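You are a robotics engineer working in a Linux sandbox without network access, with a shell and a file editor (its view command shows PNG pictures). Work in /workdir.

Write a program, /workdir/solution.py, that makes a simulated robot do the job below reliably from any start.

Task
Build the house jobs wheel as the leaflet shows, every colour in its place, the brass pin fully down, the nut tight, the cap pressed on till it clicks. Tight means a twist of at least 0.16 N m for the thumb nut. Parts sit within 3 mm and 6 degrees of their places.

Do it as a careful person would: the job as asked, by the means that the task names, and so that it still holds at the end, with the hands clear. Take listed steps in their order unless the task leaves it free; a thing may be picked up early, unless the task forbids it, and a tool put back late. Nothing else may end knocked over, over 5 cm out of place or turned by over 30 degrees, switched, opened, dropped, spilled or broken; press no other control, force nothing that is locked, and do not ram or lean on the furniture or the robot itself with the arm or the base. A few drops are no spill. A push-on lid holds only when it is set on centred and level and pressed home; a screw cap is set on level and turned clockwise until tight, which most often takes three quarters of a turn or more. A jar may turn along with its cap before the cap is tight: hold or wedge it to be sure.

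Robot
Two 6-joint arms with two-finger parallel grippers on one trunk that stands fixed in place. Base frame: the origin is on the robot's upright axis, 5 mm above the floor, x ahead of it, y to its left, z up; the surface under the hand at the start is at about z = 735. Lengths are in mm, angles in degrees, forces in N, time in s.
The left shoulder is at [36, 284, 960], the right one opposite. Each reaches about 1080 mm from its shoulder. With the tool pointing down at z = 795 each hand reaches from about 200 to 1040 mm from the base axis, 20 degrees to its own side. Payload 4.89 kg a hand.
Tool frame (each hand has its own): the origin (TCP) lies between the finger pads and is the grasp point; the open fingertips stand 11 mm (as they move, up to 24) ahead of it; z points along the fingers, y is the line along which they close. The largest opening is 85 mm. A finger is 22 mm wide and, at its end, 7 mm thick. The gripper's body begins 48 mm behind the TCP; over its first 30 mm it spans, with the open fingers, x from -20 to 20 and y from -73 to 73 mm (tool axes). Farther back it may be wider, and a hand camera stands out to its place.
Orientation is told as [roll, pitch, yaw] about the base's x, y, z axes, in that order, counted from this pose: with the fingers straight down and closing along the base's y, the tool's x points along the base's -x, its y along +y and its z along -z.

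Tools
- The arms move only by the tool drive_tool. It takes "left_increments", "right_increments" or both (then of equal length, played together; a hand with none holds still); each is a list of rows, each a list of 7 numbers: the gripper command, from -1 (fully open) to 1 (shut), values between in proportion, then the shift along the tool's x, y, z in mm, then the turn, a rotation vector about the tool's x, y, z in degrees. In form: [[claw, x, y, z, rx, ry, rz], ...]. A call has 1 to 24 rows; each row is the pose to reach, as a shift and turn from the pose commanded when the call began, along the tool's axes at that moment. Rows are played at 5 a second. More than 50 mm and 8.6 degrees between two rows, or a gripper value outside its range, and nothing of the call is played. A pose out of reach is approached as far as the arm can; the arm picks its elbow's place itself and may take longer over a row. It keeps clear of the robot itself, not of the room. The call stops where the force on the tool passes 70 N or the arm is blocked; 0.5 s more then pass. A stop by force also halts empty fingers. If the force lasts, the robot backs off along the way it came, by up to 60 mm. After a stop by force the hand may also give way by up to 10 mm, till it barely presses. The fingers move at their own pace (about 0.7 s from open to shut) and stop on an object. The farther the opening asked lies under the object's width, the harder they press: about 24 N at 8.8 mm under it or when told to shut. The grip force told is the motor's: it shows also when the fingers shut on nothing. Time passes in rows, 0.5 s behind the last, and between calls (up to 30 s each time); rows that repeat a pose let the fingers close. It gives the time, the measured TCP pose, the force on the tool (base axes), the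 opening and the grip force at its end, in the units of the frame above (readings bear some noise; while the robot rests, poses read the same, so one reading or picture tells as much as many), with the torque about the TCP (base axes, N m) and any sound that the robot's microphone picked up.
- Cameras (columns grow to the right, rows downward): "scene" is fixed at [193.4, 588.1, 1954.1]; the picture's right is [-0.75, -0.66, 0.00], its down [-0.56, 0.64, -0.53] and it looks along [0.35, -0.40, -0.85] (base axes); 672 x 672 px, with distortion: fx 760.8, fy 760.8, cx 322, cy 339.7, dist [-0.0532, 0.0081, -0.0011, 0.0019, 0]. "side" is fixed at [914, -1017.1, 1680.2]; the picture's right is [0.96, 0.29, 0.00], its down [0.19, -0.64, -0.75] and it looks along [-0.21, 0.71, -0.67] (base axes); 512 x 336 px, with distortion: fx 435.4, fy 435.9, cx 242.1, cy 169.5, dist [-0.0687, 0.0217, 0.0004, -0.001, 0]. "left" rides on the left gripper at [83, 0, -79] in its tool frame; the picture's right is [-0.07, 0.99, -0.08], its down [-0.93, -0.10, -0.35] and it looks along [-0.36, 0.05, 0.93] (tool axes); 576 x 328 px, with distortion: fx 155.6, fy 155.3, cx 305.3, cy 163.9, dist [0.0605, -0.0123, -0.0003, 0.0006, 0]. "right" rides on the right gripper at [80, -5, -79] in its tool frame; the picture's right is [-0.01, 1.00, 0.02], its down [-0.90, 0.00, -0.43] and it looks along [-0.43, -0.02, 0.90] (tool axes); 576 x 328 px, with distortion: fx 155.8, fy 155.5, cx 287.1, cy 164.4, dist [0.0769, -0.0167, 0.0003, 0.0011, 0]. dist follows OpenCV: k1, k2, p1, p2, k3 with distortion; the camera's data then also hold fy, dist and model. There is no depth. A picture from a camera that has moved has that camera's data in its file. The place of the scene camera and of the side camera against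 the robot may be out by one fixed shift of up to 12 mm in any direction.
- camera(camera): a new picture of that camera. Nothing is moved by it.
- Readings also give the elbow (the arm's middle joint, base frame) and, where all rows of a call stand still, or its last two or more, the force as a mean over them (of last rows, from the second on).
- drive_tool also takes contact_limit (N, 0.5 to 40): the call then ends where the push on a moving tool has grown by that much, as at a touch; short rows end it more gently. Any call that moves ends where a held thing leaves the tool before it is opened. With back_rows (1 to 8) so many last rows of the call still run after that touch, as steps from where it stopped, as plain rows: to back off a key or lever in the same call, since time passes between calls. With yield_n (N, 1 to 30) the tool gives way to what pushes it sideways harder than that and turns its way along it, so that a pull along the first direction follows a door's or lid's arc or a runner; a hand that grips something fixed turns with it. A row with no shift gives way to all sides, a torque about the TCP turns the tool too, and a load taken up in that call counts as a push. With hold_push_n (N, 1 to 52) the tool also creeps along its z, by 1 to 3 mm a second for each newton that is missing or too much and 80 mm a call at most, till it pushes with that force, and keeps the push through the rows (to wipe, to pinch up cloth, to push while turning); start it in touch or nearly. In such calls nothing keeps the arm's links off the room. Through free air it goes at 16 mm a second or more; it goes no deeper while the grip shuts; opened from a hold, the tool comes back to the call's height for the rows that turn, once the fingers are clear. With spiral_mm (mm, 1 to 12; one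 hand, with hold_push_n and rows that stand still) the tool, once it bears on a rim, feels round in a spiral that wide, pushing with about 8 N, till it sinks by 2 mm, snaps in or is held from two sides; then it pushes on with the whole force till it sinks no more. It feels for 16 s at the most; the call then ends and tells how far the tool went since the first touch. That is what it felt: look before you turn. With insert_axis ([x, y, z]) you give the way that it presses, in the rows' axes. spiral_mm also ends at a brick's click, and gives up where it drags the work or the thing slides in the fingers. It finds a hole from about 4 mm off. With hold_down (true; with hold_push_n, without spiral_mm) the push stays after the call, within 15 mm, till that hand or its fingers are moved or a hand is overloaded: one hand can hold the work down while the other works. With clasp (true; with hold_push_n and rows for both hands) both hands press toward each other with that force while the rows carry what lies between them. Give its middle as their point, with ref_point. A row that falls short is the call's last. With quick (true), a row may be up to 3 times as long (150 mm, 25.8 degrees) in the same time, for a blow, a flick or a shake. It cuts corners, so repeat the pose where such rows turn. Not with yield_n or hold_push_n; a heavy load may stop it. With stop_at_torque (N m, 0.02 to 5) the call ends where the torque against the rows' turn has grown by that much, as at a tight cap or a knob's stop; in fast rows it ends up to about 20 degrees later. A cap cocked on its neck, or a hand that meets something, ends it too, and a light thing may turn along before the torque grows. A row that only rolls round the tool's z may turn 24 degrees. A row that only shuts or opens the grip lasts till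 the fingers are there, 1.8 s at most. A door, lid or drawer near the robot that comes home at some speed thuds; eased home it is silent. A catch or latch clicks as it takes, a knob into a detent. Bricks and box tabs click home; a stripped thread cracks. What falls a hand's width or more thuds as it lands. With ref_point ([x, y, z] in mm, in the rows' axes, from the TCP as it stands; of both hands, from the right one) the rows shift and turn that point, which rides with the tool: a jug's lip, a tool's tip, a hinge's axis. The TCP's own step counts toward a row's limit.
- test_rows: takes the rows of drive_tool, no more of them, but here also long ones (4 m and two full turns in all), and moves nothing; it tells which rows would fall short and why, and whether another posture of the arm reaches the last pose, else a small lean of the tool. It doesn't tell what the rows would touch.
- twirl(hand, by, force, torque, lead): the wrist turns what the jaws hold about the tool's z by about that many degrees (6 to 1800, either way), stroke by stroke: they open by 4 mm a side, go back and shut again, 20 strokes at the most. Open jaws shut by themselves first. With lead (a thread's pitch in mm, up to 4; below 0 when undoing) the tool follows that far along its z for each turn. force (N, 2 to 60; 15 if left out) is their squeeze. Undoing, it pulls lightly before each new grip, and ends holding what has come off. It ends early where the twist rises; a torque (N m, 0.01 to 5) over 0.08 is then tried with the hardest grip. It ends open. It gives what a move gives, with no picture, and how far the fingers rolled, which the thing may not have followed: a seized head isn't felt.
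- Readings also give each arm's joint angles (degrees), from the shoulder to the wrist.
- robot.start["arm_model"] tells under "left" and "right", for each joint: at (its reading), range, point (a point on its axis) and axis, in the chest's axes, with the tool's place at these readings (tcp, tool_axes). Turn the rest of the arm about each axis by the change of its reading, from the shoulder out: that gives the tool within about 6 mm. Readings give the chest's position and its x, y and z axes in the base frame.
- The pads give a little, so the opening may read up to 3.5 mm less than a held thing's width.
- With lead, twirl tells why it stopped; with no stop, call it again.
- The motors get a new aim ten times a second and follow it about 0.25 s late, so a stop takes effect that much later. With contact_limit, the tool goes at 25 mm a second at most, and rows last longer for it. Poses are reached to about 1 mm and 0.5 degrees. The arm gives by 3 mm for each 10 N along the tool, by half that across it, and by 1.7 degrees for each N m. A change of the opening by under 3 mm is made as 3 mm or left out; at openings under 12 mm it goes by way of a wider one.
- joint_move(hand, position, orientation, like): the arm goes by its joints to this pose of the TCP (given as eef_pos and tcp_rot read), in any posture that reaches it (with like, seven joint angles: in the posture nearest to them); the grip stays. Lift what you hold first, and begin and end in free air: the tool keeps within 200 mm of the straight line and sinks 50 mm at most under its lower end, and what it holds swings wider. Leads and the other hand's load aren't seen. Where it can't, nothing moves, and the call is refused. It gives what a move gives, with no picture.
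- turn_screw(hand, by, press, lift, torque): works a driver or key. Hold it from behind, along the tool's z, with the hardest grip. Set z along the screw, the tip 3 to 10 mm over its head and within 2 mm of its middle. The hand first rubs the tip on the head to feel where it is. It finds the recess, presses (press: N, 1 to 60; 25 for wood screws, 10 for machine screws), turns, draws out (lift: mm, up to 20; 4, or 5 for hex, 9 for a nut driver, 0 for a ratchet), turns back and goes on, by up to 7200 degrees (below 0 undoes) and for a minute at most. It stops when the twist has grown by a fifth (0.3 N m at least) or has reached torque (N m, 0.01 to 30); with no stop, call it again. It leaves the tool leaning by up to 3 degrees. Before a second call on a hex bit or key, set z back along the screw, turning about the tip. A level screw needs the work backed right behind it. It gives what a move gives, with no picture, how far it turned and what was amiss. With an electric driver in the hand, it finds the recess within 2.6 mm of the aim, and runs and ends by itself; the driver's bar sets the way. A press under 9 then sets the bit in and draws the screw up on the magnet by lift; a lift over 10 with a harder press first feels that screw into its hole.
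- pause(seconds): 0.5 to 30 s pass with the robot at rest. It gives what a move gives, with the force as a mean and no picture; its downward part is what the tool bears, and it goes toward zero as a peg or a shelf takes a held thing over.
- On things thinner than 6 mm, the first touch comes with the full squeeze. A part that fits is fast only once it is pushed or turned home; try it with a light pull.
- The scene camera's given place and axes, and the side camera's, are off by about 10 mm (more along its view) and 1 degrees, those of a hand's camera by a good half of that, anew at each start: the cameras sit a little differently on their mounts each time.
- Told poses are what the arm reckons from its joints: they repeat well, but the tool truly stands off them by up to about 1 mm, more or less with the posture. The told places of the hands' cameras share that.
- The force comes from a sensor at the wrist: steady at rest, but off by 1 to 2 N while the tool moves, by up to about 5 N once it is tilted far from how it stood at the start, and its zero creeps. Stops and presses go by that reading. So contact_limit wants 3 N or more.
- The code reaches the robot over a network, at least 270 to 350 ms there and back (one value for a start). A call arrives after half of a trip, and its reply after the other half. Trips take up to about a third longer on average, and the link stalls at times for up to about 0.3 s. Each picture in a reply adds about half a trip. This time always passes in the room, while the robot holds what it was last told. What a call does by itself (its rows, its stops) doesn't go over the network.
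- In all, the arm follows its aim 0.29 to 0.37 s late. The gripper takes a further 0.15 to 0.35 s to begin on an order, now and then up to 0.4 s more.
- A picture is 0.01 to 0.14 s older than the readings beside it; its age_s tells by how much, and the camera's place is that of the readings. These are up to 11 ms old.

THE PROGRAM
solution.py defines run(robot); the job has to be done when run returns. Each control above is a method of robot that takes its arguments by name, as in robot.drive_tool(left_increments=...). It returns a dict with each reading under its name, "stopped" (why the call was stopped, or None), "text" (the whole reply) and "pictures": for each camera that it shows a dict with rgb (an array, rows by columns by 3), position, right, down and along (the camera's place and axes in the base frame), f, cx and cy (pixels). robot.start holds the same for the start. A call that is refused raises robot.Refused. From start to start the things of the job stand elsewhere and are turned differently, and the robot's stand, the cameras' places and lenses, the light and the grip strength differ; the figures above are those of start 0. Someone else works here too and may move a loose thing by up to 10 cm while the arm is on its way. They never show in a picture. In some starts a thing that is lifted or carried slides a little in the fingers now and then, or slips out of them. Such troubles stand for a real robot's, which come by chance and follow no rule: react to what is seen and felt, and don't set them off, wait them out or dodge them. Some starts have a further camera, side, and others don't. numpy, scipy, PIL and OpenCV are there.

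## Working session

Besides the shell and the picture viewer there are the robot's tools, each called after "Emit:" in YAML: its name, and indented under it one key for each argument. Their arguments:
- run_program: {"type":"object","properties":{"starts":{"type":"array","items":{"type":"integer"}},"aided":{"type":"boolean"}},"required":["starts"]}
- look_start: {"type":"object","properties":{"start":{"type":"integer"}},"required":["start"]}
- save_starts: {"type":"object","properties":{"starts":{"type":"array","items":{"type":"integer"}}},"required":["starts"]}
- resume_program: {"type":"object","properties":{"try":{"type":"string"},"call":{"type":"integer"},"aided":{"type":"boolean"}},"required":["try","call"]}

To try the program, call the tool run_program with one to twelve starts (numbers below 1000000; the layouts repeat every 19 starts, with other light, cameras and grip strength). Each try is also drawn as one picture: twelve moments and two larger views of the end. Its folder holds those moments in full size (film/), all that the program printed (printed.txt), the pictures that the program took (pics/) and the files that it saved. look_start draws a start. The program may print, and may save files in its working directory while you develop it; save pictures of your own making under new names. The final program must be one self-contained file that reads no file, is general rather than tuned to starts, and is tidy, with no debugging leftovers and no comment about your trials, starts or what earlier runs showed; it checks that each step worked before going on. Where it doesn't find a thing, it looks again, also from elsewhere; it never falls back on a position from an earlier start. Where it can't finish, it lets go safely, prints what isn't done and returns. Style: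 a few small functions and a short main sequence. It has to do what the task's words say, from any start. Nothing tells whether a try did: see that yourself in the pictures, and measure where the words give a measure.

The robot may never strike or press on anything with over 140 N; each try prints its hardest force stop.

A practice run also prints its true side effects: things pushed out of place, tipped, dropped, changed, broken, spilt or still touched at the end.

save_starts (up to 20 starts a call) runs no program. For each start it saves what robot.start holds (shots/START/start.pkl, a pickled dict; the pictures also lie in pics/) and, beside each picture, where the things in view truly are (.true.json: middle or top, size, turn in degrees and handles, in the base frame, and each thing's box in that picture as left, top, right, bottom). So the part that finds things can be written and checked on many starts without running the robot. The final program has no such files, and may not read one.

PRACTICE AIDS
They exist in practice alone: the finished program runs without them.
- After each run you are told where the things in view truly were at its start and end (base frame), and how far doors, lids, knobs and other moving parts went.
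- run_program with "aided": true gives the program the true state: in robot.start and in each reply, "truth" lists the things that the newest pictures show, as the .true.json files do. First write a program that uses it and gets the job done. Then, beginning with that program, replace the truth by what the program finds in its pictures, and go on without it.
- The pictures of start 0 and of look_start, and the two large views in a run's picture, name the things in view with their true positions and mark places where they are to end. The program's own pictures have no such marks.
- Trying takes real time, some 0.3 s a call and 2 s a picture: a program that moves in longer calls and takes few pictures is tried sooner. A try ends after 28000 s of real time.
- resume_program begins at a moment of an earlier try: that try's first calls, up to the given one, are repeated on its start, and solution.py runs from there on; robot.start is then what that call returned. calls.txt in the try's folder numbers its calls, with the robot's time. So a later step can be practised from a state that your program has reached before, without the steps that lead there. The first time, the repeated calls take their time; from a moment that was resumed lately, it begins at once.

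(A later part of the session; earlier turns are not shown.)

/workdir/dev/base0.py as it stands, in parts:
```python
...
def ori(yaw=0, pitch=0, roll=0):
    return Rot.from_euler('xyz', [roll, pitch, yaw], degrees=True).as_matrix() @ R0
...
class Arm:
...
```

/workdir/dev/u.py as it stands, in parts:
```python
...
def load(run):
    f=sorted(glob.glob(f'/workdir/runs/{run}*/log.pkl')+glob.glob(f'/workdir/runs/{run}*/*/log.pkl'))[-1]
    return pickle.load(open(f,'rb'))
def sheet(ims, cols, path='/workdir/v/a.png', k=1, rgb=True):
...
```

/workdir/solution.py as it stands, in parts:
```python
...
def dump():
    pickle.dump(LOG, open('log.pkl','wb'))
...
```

View /workdir/v/a.png

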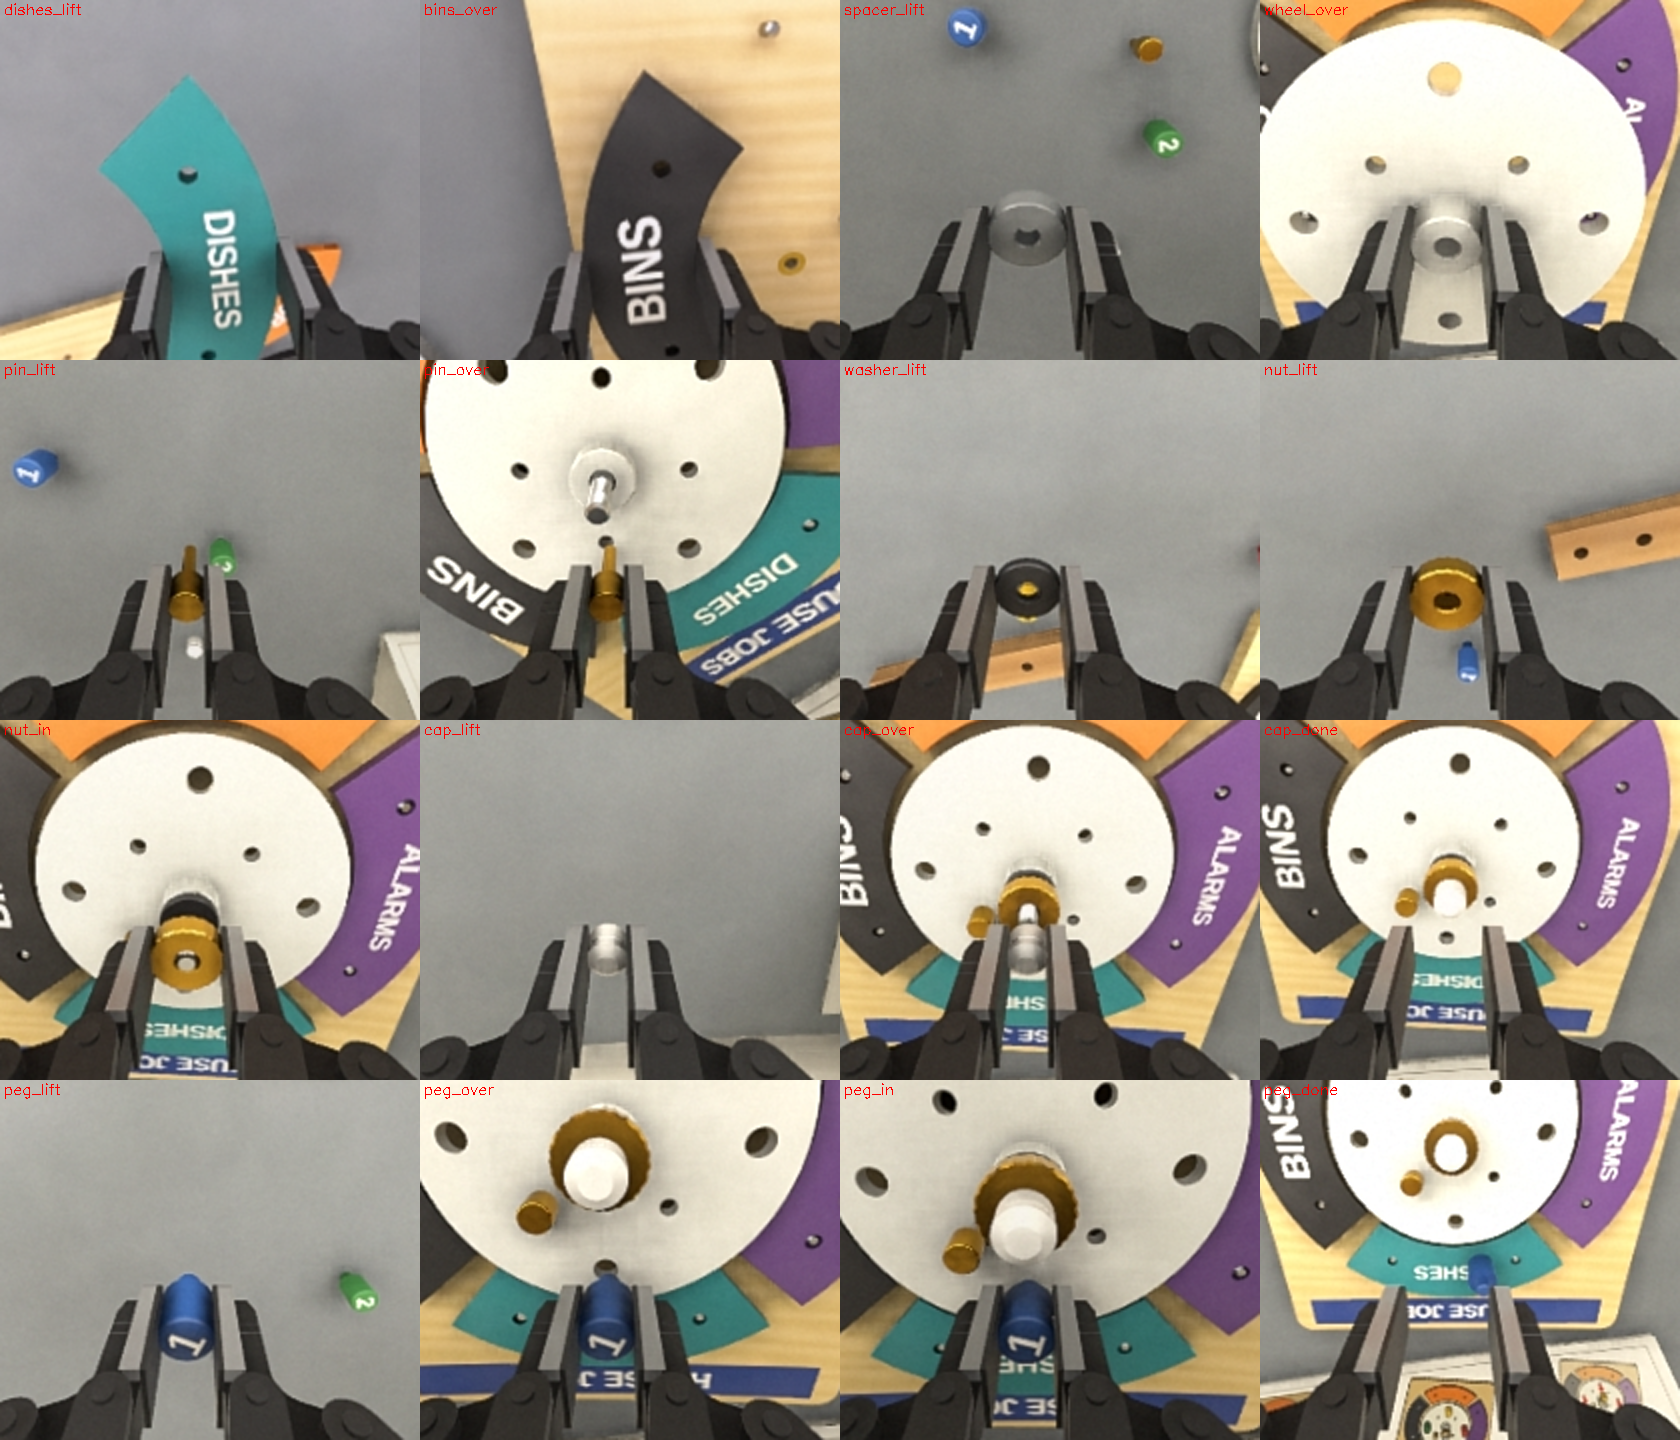

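```bash
cd /workdir/dev; python3 -c "
from u import *
L=load('005'); last=None
for p in L:
    t=[(x['name'][:5],x['centre'],x['yaw']) for x in p['truth'] if x['name'] in('rota wheel','jobs board')]
    if len(t)==2 and t!=last: print(p['tag'],t); last=t
print([x for p in L for x in p['truth'] if 'leaf' in x['name']][0])
"; cat > e4.py <<'E'
np.set_printoptions(precision=2,suppress=True,linewidth=170)
def run(robot):
    t0=time.time(); print(time.ctime())
    a=Arm(robot,'right'); cp,cR=a.p.copy(),a.R.copy()
    def go(p,R,hold=0,step=40,**kw):
        nonlocal cp,cR
        p=np.array(p,float)
        d=cR.T@(p-cp); w=Rot.from_matrix(cR.T@R).as_rotvec(degrees=True)
        n=max(1,int(np.ceil(max(np.linalg.norm(d)/step,np.linalg.norm(w)/8))))
        rows=[[-1,*(d*k/n),*(w*k/n)] for k in range(1,n+1)]
        c=a.r['clock']; a.rows(rows+[rows[-1]]*hold,**kw); cp,cR=p,R
        return np.r_[a.p-p,Rot.from_matrix(a.R@R.T).as_rotvec(degrees=True),a.r['clock']-c]
    for p,y in (([600,-300,900],30),([700,-100,880],-20),([500,-200,880],50)):
        R=ori(y); p=np.array(p,float)
        print('move',go(p,R))
        for i in range(2): print(' hold',go(p,R,1))
        print(' down',go(p-[0,0,20],R,step=10)); print(' hold',go(cp,R,1))
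        for d in ([.3,0,0],[.3,0,0],[0,.5,0],[-1,-1,0]):
            print(' step',d,go(cp+d,R))
        print(' slow',go(cp-[0,0,8],R,step=2,contact_limit=4))
    print(time.time()-t0,a.r['clock'])
E
cd ..; cat dev/base0.py dev/e4.py > solution.py; (sleep 25; top -b -n1 | head -15 > /tmp/top.txt) > /dev/null 2>&1 &
```

```text
dishes_hover [('jobs ', [678.0, 77.0, 770.0], -93.0), ('rota ', [731.0, -204.0, 745.0], -67.0)]
dishes_over [('jobs ', [678.0, 78.0, 770.0], -93.0), ('rota ', [731.0, -204.0, 745.0], -67.0)]
alarms_done [('jobs ', [678.0, 77.0, 770.0], -93.0), ('rota ', [731.0, -204.0, 745.0], -67.0)]
wheel_grip [('jobs ', [678.0, 77.0, 770.0], -93.0), ('rota ', [731.0, -203.0, 745.0], -67.0)]
wheel_lift [('jobs ', [678.0, 77.0, 770.0], -93.0), ('rota ', [731.0, -204.0, 857.0], -68.0)]
wheel_over [('jobs ', [678.0, 77.0, 770.0], -93.0), ('rota ', [664.0, 81.0, 821.0], -93.0)]
wheel_over [('jobs ', [678.0, 77.0, 770.0], -93.0), ('rota ', [663.0, 78.0, 822.0], -93.0)]
wheel_in [('jobs ', [678.0, 77.0, 770.0], -93.0), ('rota ', [664.0, 78.0, 767.0], -93.0)]
pin_over [('jobs ', [678.0, 77.0, 770.0], -93.0), ('rota ', [663.0, 78.0, 767.0], -89.0)]
pin_in [('jobs ', [677.0, 77.0, 770.0], -93.0), ('rota ', [663.0, 77.0, 768.0], -94.0)]
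pin_done [('jobs ', [677.0, 77.0, 770.0], -93.0), ('rota ', [663.0, 78.0, 767.0], -94.0)]
twirl [('jobs ', [677.0, 78.0, 770.0], -93.0), ('rota ', [663.0, 79.0, 767.0], -94.0)]
twirl [('jobs ', [676.0, 78.0, 770.0], -93.0), ('rota ', [662.0, 79.0, 767.0], -94.0)]
peg_over [('jobs ', [679.0, 77.0, 779.0], -93.0), ('rota ', [665.0, 78.0, 776.0], -91.0)]
peg_over [('jobs ', [686.0, 79.0, 770.0], -93.0), ('rota ', [672.0, 80.0, 767.0], -92.0)]
peg_done [('jobs ', [686.0, 79.0, 770.0], -93.0), ('rota ', [671.0, 80.0, 767.0], -92.0)]
peg_in [('jobs ', [686.0, 79.0, 770.0], -93.0), ('rota ', [672.0, 80.0, 767.0], -94.0)]
peg_done [('jobs ', [686.0, 79.0, 770.0], -93.0), ('rota ', [672.0, 81.0, 767.0], -95.0)]
peg_in [('jobs ', [686.0, 79.0, 770.0], -93.0), ('rota ', [672.0, 80.0, 767.0], -92.0)]
peg_in [('jobs ', [686.0, 79.0, 770.0], -93.0), ('rota ', [672.0, 80.0, 767.0], -90.0)]
{'name': 'jobs wheel leaflet', 'centre': [970.0, 41.0, 866.0], 'size': [417.0, 191.0, 263.0], 'yaw': -83.0, 'tilt': 0, 'foot_top_z': [735.0, 998.0]}
```

Emit:
run_program:
  starts: [1,2,13]

```text
start 1: the program ran to its end; ended at 43 s after 30 calls; force stops 0; side effects: none; picture: runs/006_start1/film.png
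truly, at the start (base frame, mm): jobs board middle [672.0, 25.0, 778.0], turned 79.0 degrees; alarms plate middle [948.0, 396.0, 745.0], turned 66.0 degrees; bins plate middle [845.0, 274.0, 745.0], turned -82.0 degrees; hob plate middle [533.0, 273.0, 745.0], turned -173.0 degrees; dishes plate middle [745.0, 341.0, 745.0], turned -94.0 degrees; spacer middle [917.0, -254.0, 745.0], turned 147.0 degrees; rota wheel middle [786.0, -226.0, 752.0], turned -65.0 degrees; washer middle [593.0, -422.0, 743.0], turned -163.0 degrees; room peg middle [1018.0, -299.0, 758.0], turned -178.0 degrees; room peg middle [906.0, -363.0, 758.0], turned 99.0 degrees; room peg middle [519.0, -352.0, 758.0], turned -174.0 degrees; room peg middle [727.0, -409.0, 758.0], turned 62.0 degrees; stop pin middle [527.0, -206.0, 760.0], turned -43.0 degrees; thumb nut middle [784.0, -433.0, 748.0], turned -110.0 degrees; end cap middle [788.0, -342.0, 748.0], turned -145.0 degrees; peg holder middle [624.0, -269.0, 750.0], turned -97.0 degrees
truly, at the end (base frame, mm): jobs board middle [672.0, 25.0, 778.0], turned 79.0 degrees; alarms plate middle [948.0, 396.0, 745.0], turned 66.0 degrees; bins plate middle [845.0, 274.0, 745.0], turned -82.0 degrees; hob plate middle [533.0, 273.0, 745.0], turned -173.0 degrees; dishes plate middle [745.0, 341.0, 745.0], turned -94.0 degrees; spacer middle [917.0, -254.0, 745.0], turned 147.0 degrees; rota wheel middle [786.0, -226.0, 752.0], turned -65.0 degrees; washer middle [593.0, -422.0, 743.0], turned -163.0 degrees; room peg middle [1018.0, -299.0, 758.0], turned -178.0 degrees; room peg middle [906.0, -363.0, 758.0], turned 99.0 degrees; room peg middle [519.0, -352.0, 758.0], turned -174.0 degrees; room peg middle [727.0, -409.0, 758.0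], turned 62.0 degrees; stop pin middle [527.0, -206.0, 760.0], turned -43.0 degrees; thumb nut middle [784.0, -433.0, 748.0], turned -110.0 degrees; end cap middle [788.0, -342.0, 748.0], turned -145.0 degrees; peg holder middle [624.0, -269.0, 750.0], turned -97.0 degrees
Mon Jan  4 17:43:20 2027
move [ 0.1   0.5  -0.4   0.09  0.05 -0.1   1.9 ]
 hold [ 0.1   0.2  -0.1   0.14 -0.04 -0.2   1.3 ]
 hold [ 0.1   0.2  -0.1   0.14 -0.04 -0.2   1.4 ]
 down [ 0.1   0.3  -0.1   0.14 -0.04 -0.2   1.4 ]
 hold [ 0.1   0.3   0.1   0.14 -0.04 -0.2   1.3 ]
 step [0.3, 0, 0] [-0.2   0.3   0.1   0.14 -0.04 -0.2   1.2 ]
 step [0.3, 0, 0] [ 0.6   0.8   0.    0.14 -0.04 -0.2   1.2 ]
 step [0, 0.5, 0] [ 0.6   0.3   0.    0.14 -0.04 -0.2   1.1 ]
 step [-1, -1, 0] [ 0.6   0.8   0.1   0.14 -0.04 -0.2   1.2 ]
 slow [ 0.    0.8  -0.2   0.14 -0.04 -0.2   1.8 ]
move [-0.2   0.6  -0.1  -0.26 -0.12 -0.2   2.3 ]
 hold [-0.2   0.2   0.   -0.07 -0.19 -0.1   1.4 ]
 hold [-0.2   0.2   0.   -0.07 -0.19 -0.1   1.4 ]
 down [ 0.4   0.4  -0.3  -0.07 -0.19 -0.1   1.4 ]
 hold [ 0.3   0.4  -0.2  -0.07 -0.19 -0.1   1.3 ]
 step [0.3, 0, 0] [ 0.    0.4  -0.3  -0.07 -0.19 -0.1   1.2 ]
 step [0.3, 0, 0] [ 0.5   0.9   0.   -0.07 -0.19 -0.1   1.2 ]
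 step [0, 0.5, 0] [ 0.5   0.4  -0.1  -0.07 -0.19 -0.1   1.1 ]
 step [-1, -1, 0] [ 0.6   0.9  -0.5  -0.07 -0.19 -0.1   1.2 ]
 slow [ 0.4   0.8   0.   -0.07 -0.19 -0.1   1.8 ]
move [-0.1   0.2  -0.7  -0.06 -0.08  0.1   2.8 ]
 hold [ 0.2   0.6  -0.7  -0.08  0.06  0.    1.3 ]
 hold [ 0.2   0.6  -0.7  -0.08  0.06  0.    1.4 ]
 down [ 0.2   0.5   0.1  -0.15  0.13  0.    1.4 ]
 hold [ 0.3   0.4   0.3  -0.08  0.06  0.    1.3 ]
 step [0.3, 0, 0] [ 0.    0.4   0.2  -0.08  0.06  0.    1.2 ]
 step [0.3, 0, 0] [-0.3   0.4   0.3  -0.08  0.06  0.    1.2 ]
 step [0, 0.5, 0] [ 0.5   0.3   0.2  -0.08  0.06  0.    1.2 ]
 step [-1, -1, 0] [ 0.8   1.    0.1  -0.08  0.06  0.    1.1 ]
 slow [ 0.6   0.9   0.3  -0.08  0.06  0.    1.8 ]
21.31382656097412 42.8

start 2: the program ran to its end; ended at 44 s after 30 calls; force stops 0; side effects: none; picture: runs/006_start2/film.png
truly, at the start (base frame, mm): jobs board middle [685.0, -27.0, 779.0], turned -77.0 degrees; dishes plate middle [734.0, 252.0, 747.0], turned -84.0 degrees; bins plate middle [622.0, 220.0, 747.0], turned -92.0 degrees; hob plate middle [838.0, 328.0, 747.0], turned -97.0 degrees; alarms plate middle [449.0, 108.0, 747.0], turned -167.0 degrees; spacer middle [899.0, -393.0, 747.0], turned -82.0 degrees; rota wheel middle [772.0, -303.0, 753.0], turned -80.0 degrees; washer middle [682.0, -474.0, 745.0], turned -169.0 degrees; room peg middle [417.0, -285.0, 759.0], turned 11.0 degrees; room peg middle [415.0, -97.0, 759.0], turned 173.0 degrees; room peg middle [811.0, -412.0, 759.0], turned 17.0 degrees; room peg middle [767.0, -465.0, 759.0], turned 161.0 degrees; stop pin middle [644.0, -368.0, 761.0], turned -29.0 degrees; thumb nut middle [450.0, -153.0, 750.0], turned 129.0 degrees; end cap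 middle [633.0, -278.0, 750.0], turned -48.0 degrees; peg holder middle [529.0, -354.0, 751.0], turned -89.0 degrees
truly, at the end (base frame, mm): jobs board middle [685.0, -27.0, 779.0], turned -77.0 degrees; dishes plate middle [734.0, 252.0, 747.0], turned -84.0 degrees; bins plate middle [622.0, 220.0, 747.0], turned -92.0 degrees; hob plate middle [838.0, 328.0, 747.0], turned -97.0 degrees; alarms plate middle [449.0, 108.0, 747.0], turned -167.0 degrees; spacer middle [899.0, -393.0, 747.0], turned -82.0 degrees; rota wheel middle [772.0, -303.0, 753.0], turned -80.0 degrees; washer middle [682.0, -474.0, 745.0], turned -169.0 degrees; room peg middle [417.0, -285.0, 759.0], turned 11.0 degrees; room peg middle [415.0, -97.0, 759.0], turned 173.0 degrees; room peg middle [811.0, -412.0, 759.0], turned 17.0 degrees; room peg middle [767.0, -465.0, 759.0], turned 161.0 degrees; stop pin middle [644.0, -368.0, 761.0], turned -29.0 degrees; thumb nut middle [450.0, -153.0, 750.0], turned 129.0 degrees; end cap middle [633.0, -278.0, 750.0], turned -48.0 degrees; peg holder middle [529.0, -354.0, 751.0], turned -89.0 degrees
Mon Jan  4 17:43:14 2027
move [-0.1   0.   -0.5  -0.09 -0.05 -0.2   1.7 ]
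 hold [ 0.1   0.   -0.1  -0.05  0.09 -0.3   1.4 ]
 hold [ 0.1  0.  -0.1  0.   0.  -0.3  1.4]
 down [-0.1  -0.3  -0.2  -0.05  0.09 -0.3   1.4 ]
 hold [-0.1 -0.3  0.1  0.   0.  -0.3  1.4]
 step [0.3, 0, 0] [-0.4  -0.3   0.1  -0.05  0.09 -0.3   1.2 ]
 step [0.3, 0, 0] [ 0.2  -0.3   0.1  -0.05  0.09 -0.3   1.2 ]
 step [0, 0.5, 0] [ 0.6   0.1   0.1  -0.05  0.09 -0.3   1.2 ]
 step [-1, -1, 0] [ 0.  -0.3 -0.1  0.   0.  -0.3  1.2]
 slow [ 0.3  -0.4   0.1  -0.05  0.09 -0.3   1.9 ]
move [-0.3   0.4  -0.3   0.03  0.09  0.1   2.4 ]
 hold [-0.3   0.1  -0.3   0.09 -0.03  0.2   1.4 ]
 hold [-0.3   0.1  -0.3   0.09 -0.03  0.2   1.4 ]
 down [ 0.    0.1   0.    0.09 -0.03  0.2   1.3 ]
 hold [ 0.    0.1   0.2   0.09 -0.03  0.2   1.4 ]
 step [0.3, 0, 0] [-0.3   0.    0.1   0.09 -0.03  0.2   1.2 ]
 step [0.3, 0, 0] [ 0.5  -0.1   0.2   0.09 -0.03  0.2   1.2 ]
 step [0, 0.5, 0] [ 0.5  -0.6   0.2   0.09 -0.03  0.2   1.2 ]
 step [-1, -1, 0] [ 0.1  -0.6   0.2   0.09 -0.03  0.2   1.2 ]
 slow [ 0.   -0.2  -0.5   0.09 -0.03  0.2   1.8 ]
move [-0.4  -0.3  -0.3  -0.05 -0.22  0.1   2.8 ]
 hold [ 0.    0.   -0.4  -0.14 -0.01  0.1   1.3 ]
 hold [-0.1   0.   -0.4  -0.14 -0.01  0.1   1.4 ]
 down [ 0.1   0.   -0.3  -0.14 -0.01  0.1   1.5 ]
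 hold [ 0.    0.   -0.1  -0.14 -0.01  0.1   1.4 ]
 step [0.3, 0, 0] [-0.3   0.   -0.1  -0.14 -0.01  0.1   1.2 ]
 step [0.3, 0, 0] [-0.6   0.   -0.1  -0.14 -0.01  0.1   1.2 ]
 step [0, 0.5, 0] [-0.6  -0.5  -0.1  -0.14 -0.01  0.1   1.2 ]
 step [-1, -1, 0] [ 0.1  -0.3   0.   -0.14 -0.01  0.1   1.3 ]
 slow [ 0.2  -0.4   0.4  -0.21 -0.09  0.1   1.8 ]
21.632631301879883 43.6

start 13: the program ran to its end; ended at 45 s after 30 calls; force stops 0; side effects: none; picture: runs/006_start13/film.png
truly, at the start (base frame, mm): 
truly, at the end (base frame, mm): 
Mon Jan  4 17:43:17 2027
move [ 0.    0.7  -0.2  -0.24  0.21  0.    1.9 ]
 hold [-0.2   0.6  -0.2  -0.1   0.17 -0.1   1.4 ]
 hold [-0.2   0.6  -0.2  -0.1   0.17 -0.1   1.4 ]
 down [ 0.3   0.5  -0.5  -0.1   0.17 -0.1   1.4 ]
 hold [ 0.3   0.5  -0.4  -0.1   0.17 -0.1   1.4 ]
 step [0.3, 0, 0] [ 0.    0.5  -0.5  -0.1   0.17 -0.1   1.3 ]
 step [0.3, 0, 0] [-0.3   0.5  -0.5  -0.1   0.17 -0.1   1.2 ]
 step [0, 0.5, 0] [-0.3   0.   -0.4  -0.1   0.17 -0.1   1.2 ]
 step [-1, -1, 0] [ 0.2   0.1  -0.6  -0.1   0.17 -0.1   1.3 ]
 slow [ 0.2   0.2  -0.1  -0.1   0.17 -0.1   1.8 ]
move [-0.2   0.6   0.2  -0.03 -0.09 -0.    2.6 ]
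 hold [-0.2   0.5   0.2  -0.03 -0.09 -0.    1.5 ]
 hold [-0.2   0.5   0.2  -0.03 -0.09 -0.    1.4 ]
 down [ 0.3   0.5   0.2  -0.03 -0.09 -0.    1.4 ]
 hold [ 0.2   0.4   0.2  -0.03 -0.09 -0.    1.4 ]
 step [0.3, 0, 0] [-0.2   0.4   0.2  -0.03 -0.09 -0.    1.3 ]
 step [0.3, 0, 0] [ 0.2   0.    0.2  -0.03 -0.09 -0.    1.2 ]
 step [0, 0.5, 0] [ 0.2  -0.4   0.2  -0.03 -0.09 -0.    1.3 ]
 step [-1, -1, 0] [ 0.    0.3   0.3  -0.03 -0.09 -0.    1.2 ]
 slow [-0.1   0.1  -0.2  -0.03 -0.09 -0.    1.8 ]
move [ 0.3   0.1   0.2   0.22 -0.05  0.1   3.  ]
 hold [0.3  0.1  0.2  0.21 0.09 0.1  1.4 ]
 hold [0.3  0.1  0.2  0.21 0.09 0.1  1.4 ]
 down [ 0.2   0.   -0.1   0.21  0.09  0.1   1.4 ]
 hold [0.2  0.   0.   0.21 0.09 0.1  1.4 ]
 step [0.3, 0, 0] [-0.1   0.   -0.1   0.21  0.09  0.1   1.2 ]
 step [0.3, 0, 0] [-0.4   0.   -0.1   0.21  0.09  0.1   1.3 ]
 step [0, 0.5, 0] [0.   0.6  0.   0.21 0.09 0.1  1.2 ]
 step [-1, -1, 0] [ 0.3  -0.3  -0.2   0.21  0.09  0.1   1.2 ]
 slow [ 0.4   0.   -0.2   0.21  0.09  0.1   1.9 ]
22.187296390533447 44.8
```

```bash
cd /workdir/dev; cat /tmp/top.txt | head -12 | tail -6; cat > e5.py <<'E'
import numpy as np, cv2, pickle, time
from numpy.linalg import norm, inv
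from scipy.spatial.transform import Rotation as Rot
UP=np.array([0,0,1.])
def frame(at=(0,0,0), yaw=0, pitch=0):
    T=np.eye(4); T[:3,:3]=Rot.from_euler('ZY',[yaw,pitch],degrees=True).as_matrix(); T[:3,3]=at; return T
def shifted(T,d): return frame(d)@T
def unit(v): return v/norm(v)
LOG=[]
class Hand:
    def __init__(s,robot,side):
        s.robot,s.side=robot,side
        s.base=np.add(robot.start['chest position'],robot.start['arm_model'][side]['point'][0]); s.read(robot.start); s.aim=s.pose
    def read(s,r):
        s.r=r; s.pose=frame(r[s.side+'_eef_pos']); s.pose[:3,:3]=Rot.from_euler('xyz',r[s.side+'_tcp_rot'],degrees=True).as_matrix()
    def posture(s,T):
        w=T[:3,3]+242*T[:3,2]-s.base; off=127 if s.side=='right' else -127
        h=np.arctan2(w[1],w[0])-np.arcsin(off/max(128,norm(w[:2]))); n=np.array([-np.sin(h),np.cos(h),0]); a=unit(np.cross(n,T[:3,2]))
        return norm(w-100*a-off*n), np.degrees(np.arctan2(-a@T[:3,1],a@T[:3,0]))
    def between(s,A,B,t):
        T=frame((1-t)*A[:3,3]+t*B[:3,3]); T[:3,:3]=Rot.align_vectors([(1-t)*A[:3,2]+t*B[:3,2]],[UP])[0].as_matrix()
        return T@frame(yaw=(1-t)*s.posture(A)[1]+t*s.posture(B)[1]-s.posture(T)[1])
    def row(s,A,B):
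        D=inv(A)@B; return np.r_[D[:3,3],Rot.from_matrix(D[:3,:3]).as_rotvec(degrees=True)]*[-1,1,-1,-1,1,-1]
    def move(s,T):
        P=[s.between(s.aim,T,t) for t in np.linspace(0,1,9)]; D=np.array([s.row(a,b) for a,b in zip(P,P[1:])])
        n=int(8*max(norm(D[:,:3],axis=1).max()/46,norm(D[:,3:],axis=1).max()/8))+1
        P=[s.between(s.aim,T,k/n) for k in range(1,n+1)]
        for i in range(0,n,20):
            s.read(s.robot.drive_tool(**{s.side+'_increments':[[-1,*s.row(s.aim,Q).tolist()] for Q in P[i:i+20]]})); s.aim=P[i:i+20][-1]
            e=norm(s.aim[:3,3]-s.pose[:3,3])
            if s.r['stopped'] or e>2:
                print('SHORT',s.side,np.round(s.aim[:3,3]),np.round(s.posture(s.aim)),round(e,1),s.r['stopped']); s.aim=s.pose; return
    def near(s,T):
        while s.posture(T)[0]>795: T=shifted(T,10*unit((s.base-T[:3,3])*[1,1,0]))
        return T
    def look(s,tag):
        r=s.robot.camera(camera=s.side); p=dict(r['pictures'][s.side]); p.update(tag=tag,pose=s.pose,side=s.side,truth=r.get('truth'),w=85.); LOG.append(p); return p
def run(robot):
    t0=time.time()
    L,R=Hand(robot,'left'),Hand(robot,'right'); tr=robot.start['truth']
    B=tr[0]; z=B['foot_top_z'][0]; c=np.array([*B['centre'][:2],z+14])
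    park=lambda h:h.move(frame([430,h.base[1]*1.1,z+300]))
    park(R); leaf=None
    for h in (L,R):
        g=np.sign(h.base[1])
        h.move(frame([640,0,z+310])); h.look('over')
        for yaw,pitch,d in ((0,-25,230),(-90,15,230),(-60,-15,200),(0,0,200),(70,-15,200),(100,15,230)):
            h.move(h.near(frame(c-[20,0,0],yaw-g*25,pitch)@frame([80-.12*d,0,d-79]))); p=h.look('cal')
        h.move(h.near(frame([c[0]+80,c[1],z+230],0,-15))); h.look('leafover')
        for x,y,pitch in ((c[0]+170,470,-20),(c[0]+60,280,0),(640,470,0),(560,200,0),(420,430,0),(420,100,0)):
            h.move(h.near(frame([x,c[1]+g*y,z+190],0,pitch))); h.look('survey')
        if h is L:
            for t in tr:
                if 'plate' in t['name'] and t['centre'][0]<c[0]+120:
                    h.move(h.near(frame([*t['centre'][:2],z+110],(t['yaw']+90)%180-90))); h.look(t['name'])
            park(L)
    for t in sorted(tr,key=lambda t:t['centre'][0]):
        if t['size'][0]<45 or 'rota' in t['name']:
            far=t['centre'][0]>c[0]+150
            if far and t['centre'][1]>c[1]-330: continue
            T=frame([*t['centre'][:2],z+(100 if t['centre'][1]>c[1]-260 else 85)],0 if far else np.random.uniform(-50,50))
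            if R.posture(T)[0]>795: T=frame([*t['centre'][:2],z],0,-20)@frame([0,0,90])
            R.move(R.near(T)); R.look(t['name'])
    R.move(frame([650,c[1]-400,z+200]))
    leaf=[x for p in LOG for x in p['truth'] if 'leaf' in x['name']]
    print(leaf[:1])
    if leaf:
        l=leaf[0]; k=l['size'][0]/440
        F=frame([*l['centre'][:2],z],l['yaw']+90)@frame([-l['size'][1]/2,0,0],0,-54)
        for d,y in ((160,-145),(125,-145),(130,-120)):
            R.move(R.near(F@frame([55*k,y*k,0],0,10)@frame([80-.12*d,0,d-79]))); R.look('leaf')
    pickle.dump(dict(log=LOG,truth=tr,leaf=leaf[:1],start={k:v for k,v in robot.start.items()}),open('log.pkl','wb'))
    print(round(time.time()-t0),R.r['clock'])
E
cp e5.py ../solution.py
```

```text
  PID USER      PR  NI    VIRT    RES    SHR S  %CPU  %MEM     TIME+ COMMAND
    1 root      10 -10   64724  12692   9952 S   0.0   0.3   0:08.85 process_a+
    2 root      20   0       0      0      0 S   0.0   0.0   0:00.00 kthreadd
    3 root      20   0       0      0      0 S   0.0   0.0   0:00.00 pool_work+
    4 root       0 -20       0      0      0 I   0.0   0.0   0:00.00 kworker/R+
    5 root       0 -20       0      0      0 I   0.0   0.0   0:00.00 kworker/R+
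```

Emit:
run_program:
  starts: [1,7]
  aided: true

```text
start 1: the program ran to its end; ended at 128 s after 85 calls; force stops 0; side effects: none; picture: runs/007_start1/film.png
truly, at the start (base frame, mm): jobs board middle [672.0, 25.0, 778.0], turned 79.0 degrees; alarms plate middle [948.0, 396.0, 745.0], turned 66.0 degrees; bins plate middle [845.0, 274.0, 745.0], turned -82.0 degrees; hob plate middle [533.0, 273.0, 745.0], turned -173.0 degrees; dishes plate middle [745.0, 341.0, 745.0], turned -94.0 degrees; spacer middle [917.0, -254.0, 745.0], turned 147.0 degrees; rota wheel middle [786.0, -226.0, 752.0], turned -65.0 degrees; washer middle [593.0, -422.0, 743.0], turned -163.0 degrees; room peg middle [1018.0, -299.0, 758.0], turned -178.0 degrees; room peg middle [906.0, -363.0, 758.0], turned 99.0 degrees; room peg middle [519.0, -352.0, 758.0], turned -174.0 degrees; room peg middle [727.0, -409.0, 758.0], turned 62.0 degrees; stop pin middle [527.0, -206.0, 760.0], turned -43.0 degrees; thumb nut middle [784.0, -433.0, 748.0], turned -110.0 degrees; end cap middle [788.0, -342.0, 748.0], turned -145.0 degrees; peg holder middle [624.0, -269.0, 750.0], turned -97.0 degrees
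truly, at the end (base frame, mm): jobs board middle [672.0, 25.0, 778.0], turned 79.0 degrees; alarms plate middle [948.0, 396.0, 745.0], turned 66.0 degrees; bins plate middle [845.0, 274.0, 745.0], turned -82.0 degrees; hob plate middle [533.0, 273.0, 745.0], turned -173.0 degrees; dishes plate middle [745.0, 341.0, 745.0], turned -94.0 degrees; spacer middle [917.0, -254.0, 745.0], turned 147.0 degrees; rota wheel middle [786.0, -226.0, 752.0], turned -65.0 degrees; washer middle [593.0, -422.0, 743.0], turned -163.0 degrees; room peg middle [1018.0, -299.0, 758.0], turned -178.0 degrees; room peg middle [906.0, -363.0, 758.0], turned 99.0 degrees; room peg middle [519.0, -352.0, 758.0], turned -174.0 degrees; room peg middle [727.0, -409.0, 758.0], turned 62.0 degrees; stop pin middle [527.0, -206.0, 760.0], turned -43.0 degrees; thumb nut middle [784.0, -433.0, 748.0], turned -110.0 degrees; end cap middle [788.0, -342.0, 748.0], turned -145.0 degrees; jobs wheel leaflet middle [1046.0, 38.0, 881.0], turned -91.0 degrees
[{'name': 'jobs wheel leaflet', 'centre': [1046.0, 38.0, 881.0], 'size': [446.0, 205.0, 282.0], 'yaw': -91.0, 'tilt': 0, 'foot_top_z': [740.0, 1022.0]}]
83 127.1

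start 7: the program ran to its end; ended at 137 s after 91 calls; force stops 0; side effects: none; picture: runs/007_start7/film.png
truly, at the start (base frame, mm): jobs board middle [657.0, -115.0, 780.0], turned -95.0 degrees; dishes plate middle [810.0, 200.0, 745.0], turned 77.0 degrees; bins plate middle [479.0, 142.0, 745.0], turned -109.0 degrees; hob plate middle [592.0, 176.0, 745.0], turned 79.0 degrees; alarms plate middle [703.0, 129.0, 745.0], turned -101.0 degrees; spacer middle [929.0, -450.0, 745.0], turned -146.0 degrees; rota wheel middle [709.0, -361.0, 752.0], turned -88.0 degrees; washer middle [302.0, -208.0, 743.0], turned 123.0 degrees; room peg middle [420.0, -190.0, 758.0], turned -86.0 degrees; room peg middle [582.0, -387.0, 758.0], turned 77.0 degrees; room peg middle [485.0, -448.0, 758.0], turned -75.0 degrees; room peg middle [332.0, -353.0, 758.0], turned -105.0 degrees; stop pin middle [590.0, -624.0, 760.0], turned 134.0 degrees; thumb nut middle [370.0, -461.0, 748.0], turned -102.0 degrees; end cap middle [726.0, -514.0, 748.0], turned 43.0 degrees; peg holder middle [546.0, -406.0, 750.0], turned -81.0 degrees
truly, at the end (base frame, mm): jobs board middle [629.0, -105.0, 780.0], turned -96.0 degrees; dishes plate middle [810.0, 200.0, 745.0], turned 77.0 degrees; bins plate middle [479.0, 142.0, 745.0], turned -109.0 degrees; hob plate middle [592.0, 176.0, 745.0], turned 79.0 degrees; alarms plate middle [703.0, 129.0, 745.0], turned -101.0 degrees; spacer middle [929.0, -450.0, 745.0], turned -146.0 degrees; rota wheel middle [709.0, -361.0, 752.0], turned -88.0 degrees; washer middle [302.0, -208.0, 743.0], turned 123.0 degrees; room peg middle [420.0, -190.0, 758.0], turned -86.0 degrees; room peg middle [582.0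, -387.0, 758.0], turned 77.0 degrees; room peg middle [485.0, -448.0, 758.0], turned -75.0 degrees; room peg middle [332.0, -353.0, 758.0], turned -105.0 degrees; stop pin middle [590.0, -624.0, 760.0], turned 134.0 degrees; thumb nut middle [370.0, -461.0, 748.0], turned -102.0 degrees; end cap middle [726.0, -514.0, 748.0], turned 43.0 degrees; jobs wheel leaflet middle [950.0, -192.0, 863.0], turned -86.0 degrees
[{'name': 'jobs wheel leaflet', 'centre': [932.0, -200.0, 863.0], 'size': [388.0, 178.0, 245.0], 'yaw': -90.0, 'tilt': 0, 'foot_top_z': [740.0, 985.0]}]
87 136.3
```

```bash
cd /workdir/dev; python3 -c "
from u import *
np.set_printoptions(precision=0,suppress=True)
D=load('007_start7'); L=D['log']; last={}
for i,p in enumerate(L):
    for x in p['truth']:
        if 'jobs' in x['name'] and last.get(x['name'])!=x['centre']: print(i,p['side'],p['tag'],p['pose'][:3,3],x['name'],x['centre'],x['yaw']); last[x['name']]=x['centre']
print([i for i,p in enumerate(L) if any('leaf' in x['name'] for x in p['truth'])])
sheet([L[i]['rgb'][::-1,::-1] for i in (0,1,2,7,17,18,24,25,26,27,-2,-1)],3)
print([(i,p['tag']) for i,p in enumerate(L)][15:32])
"
```

```text
0 left over [ 640.    0. 1050.] jobs board [657.0, -115.0, 780.0] -95.0
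3 left cal [ 639. -137.  885.] jobs wheel leaflet [932.0, -200.0, 863.0] -90.0
4 left cal [ 688. -138.  874.] jobs board [629.0, -105.0, 780.0] -96.0
40 right spacer [ 929. -450.  825.] jobs wheel leaflet [950.0, -192.0, 863.0] -86.0
[3, 4, 5, 7, 17, 18, 19, 20, 21, 22, 23, 24, 40, 41, 42, 43]
[(15, 'hob plate'), (16, 'alarms plate'), (17, 'over'), (18, 'cal'), (19, 'cal'), (20, 'cal'), (21, 'cal'), (22, 'cal'), (23, 'cal'), (24, 'leafover'), (25, 'survey'), (26, 'survey'), (27, 'survey'), (28, 'survey'), (29, 'survey'), (30, 'survey'), (31, 'washer')]
```

View /workdir/v/a.png

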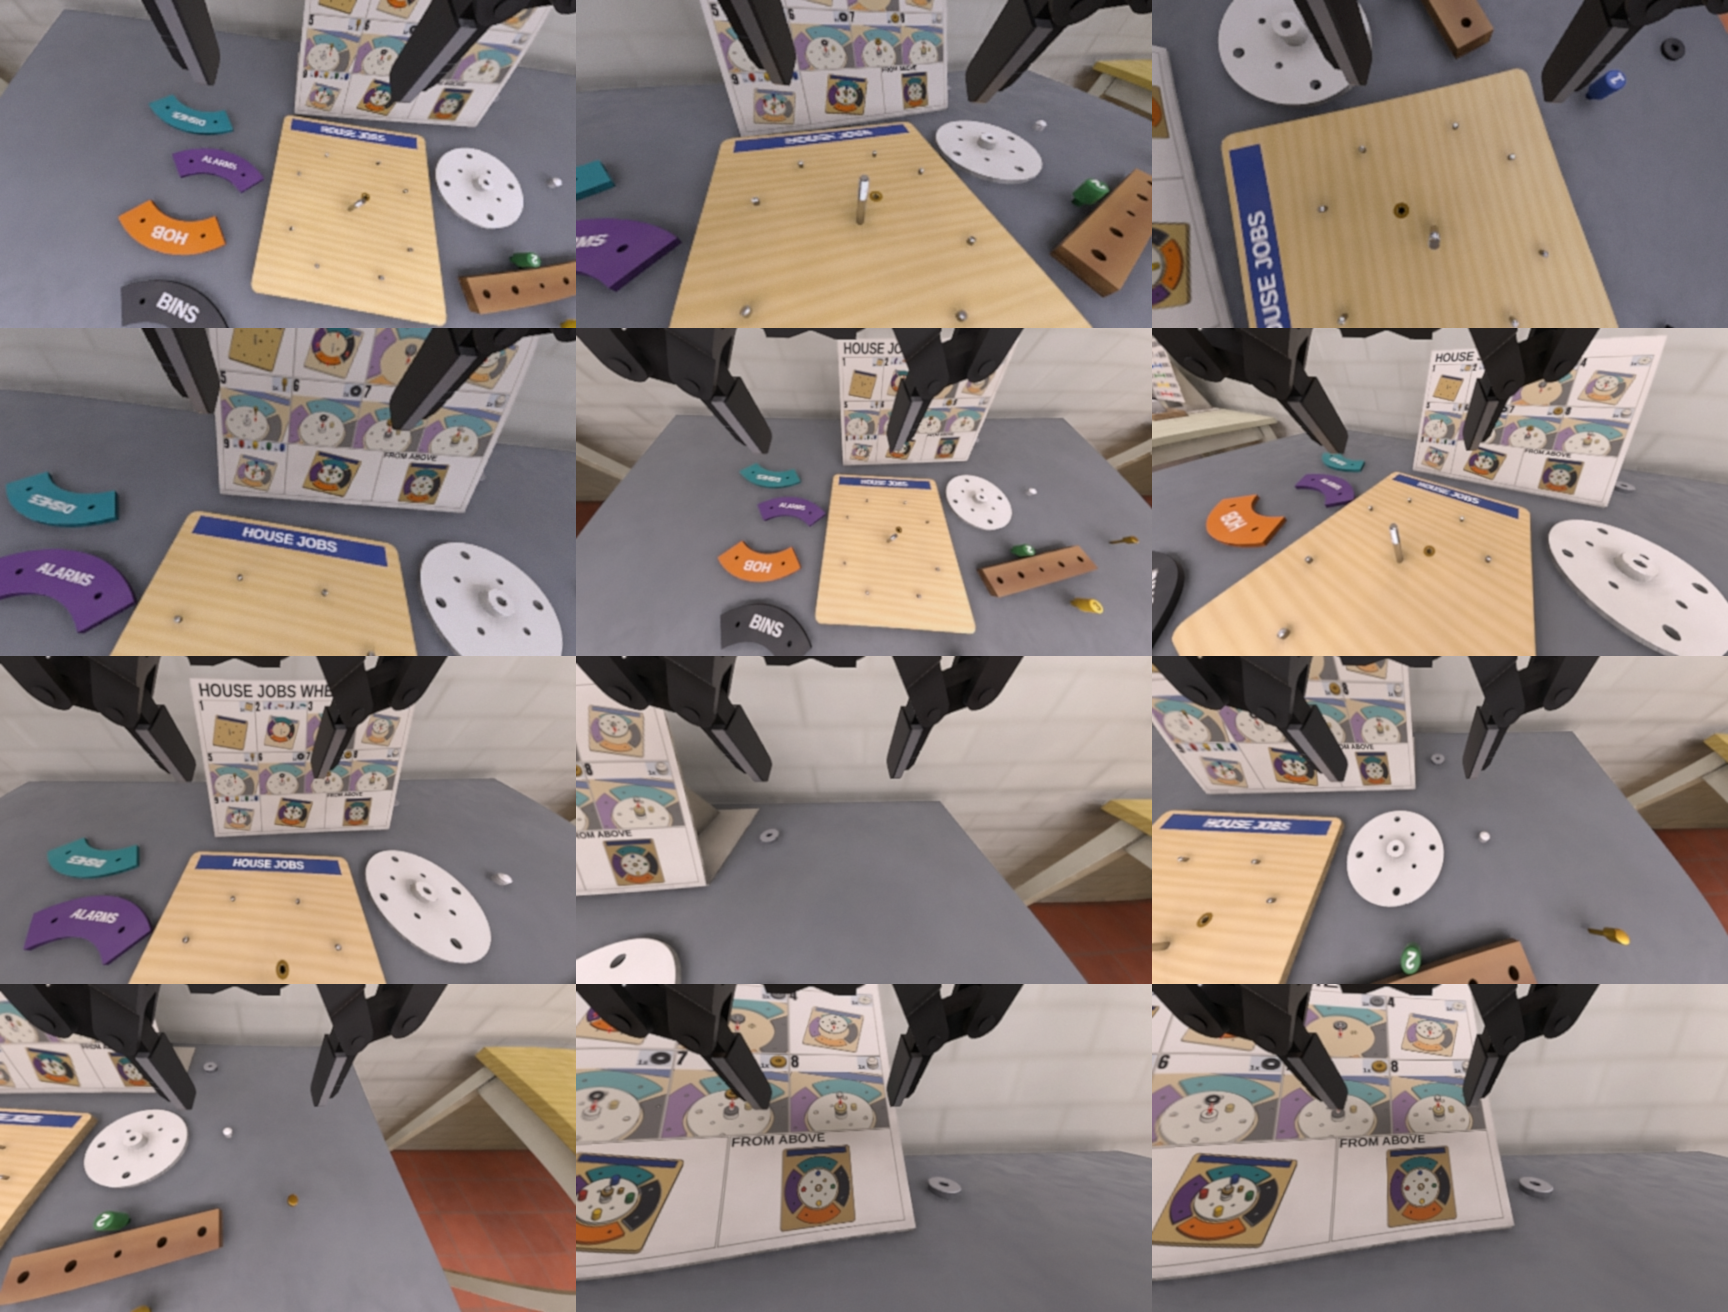

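```bash
cd /workdir/dev; sed -i "s/if far and t\['centre'\]\[1\]>c\[1\]-330: continue/if far and t['centre'][1]>c[1]-370: continue/; s/l=leaf\[0\]; k=/l=leaf[-1]; k=/" e5.py; cp e5.py ../solution.py
```

```text
(no output)
```

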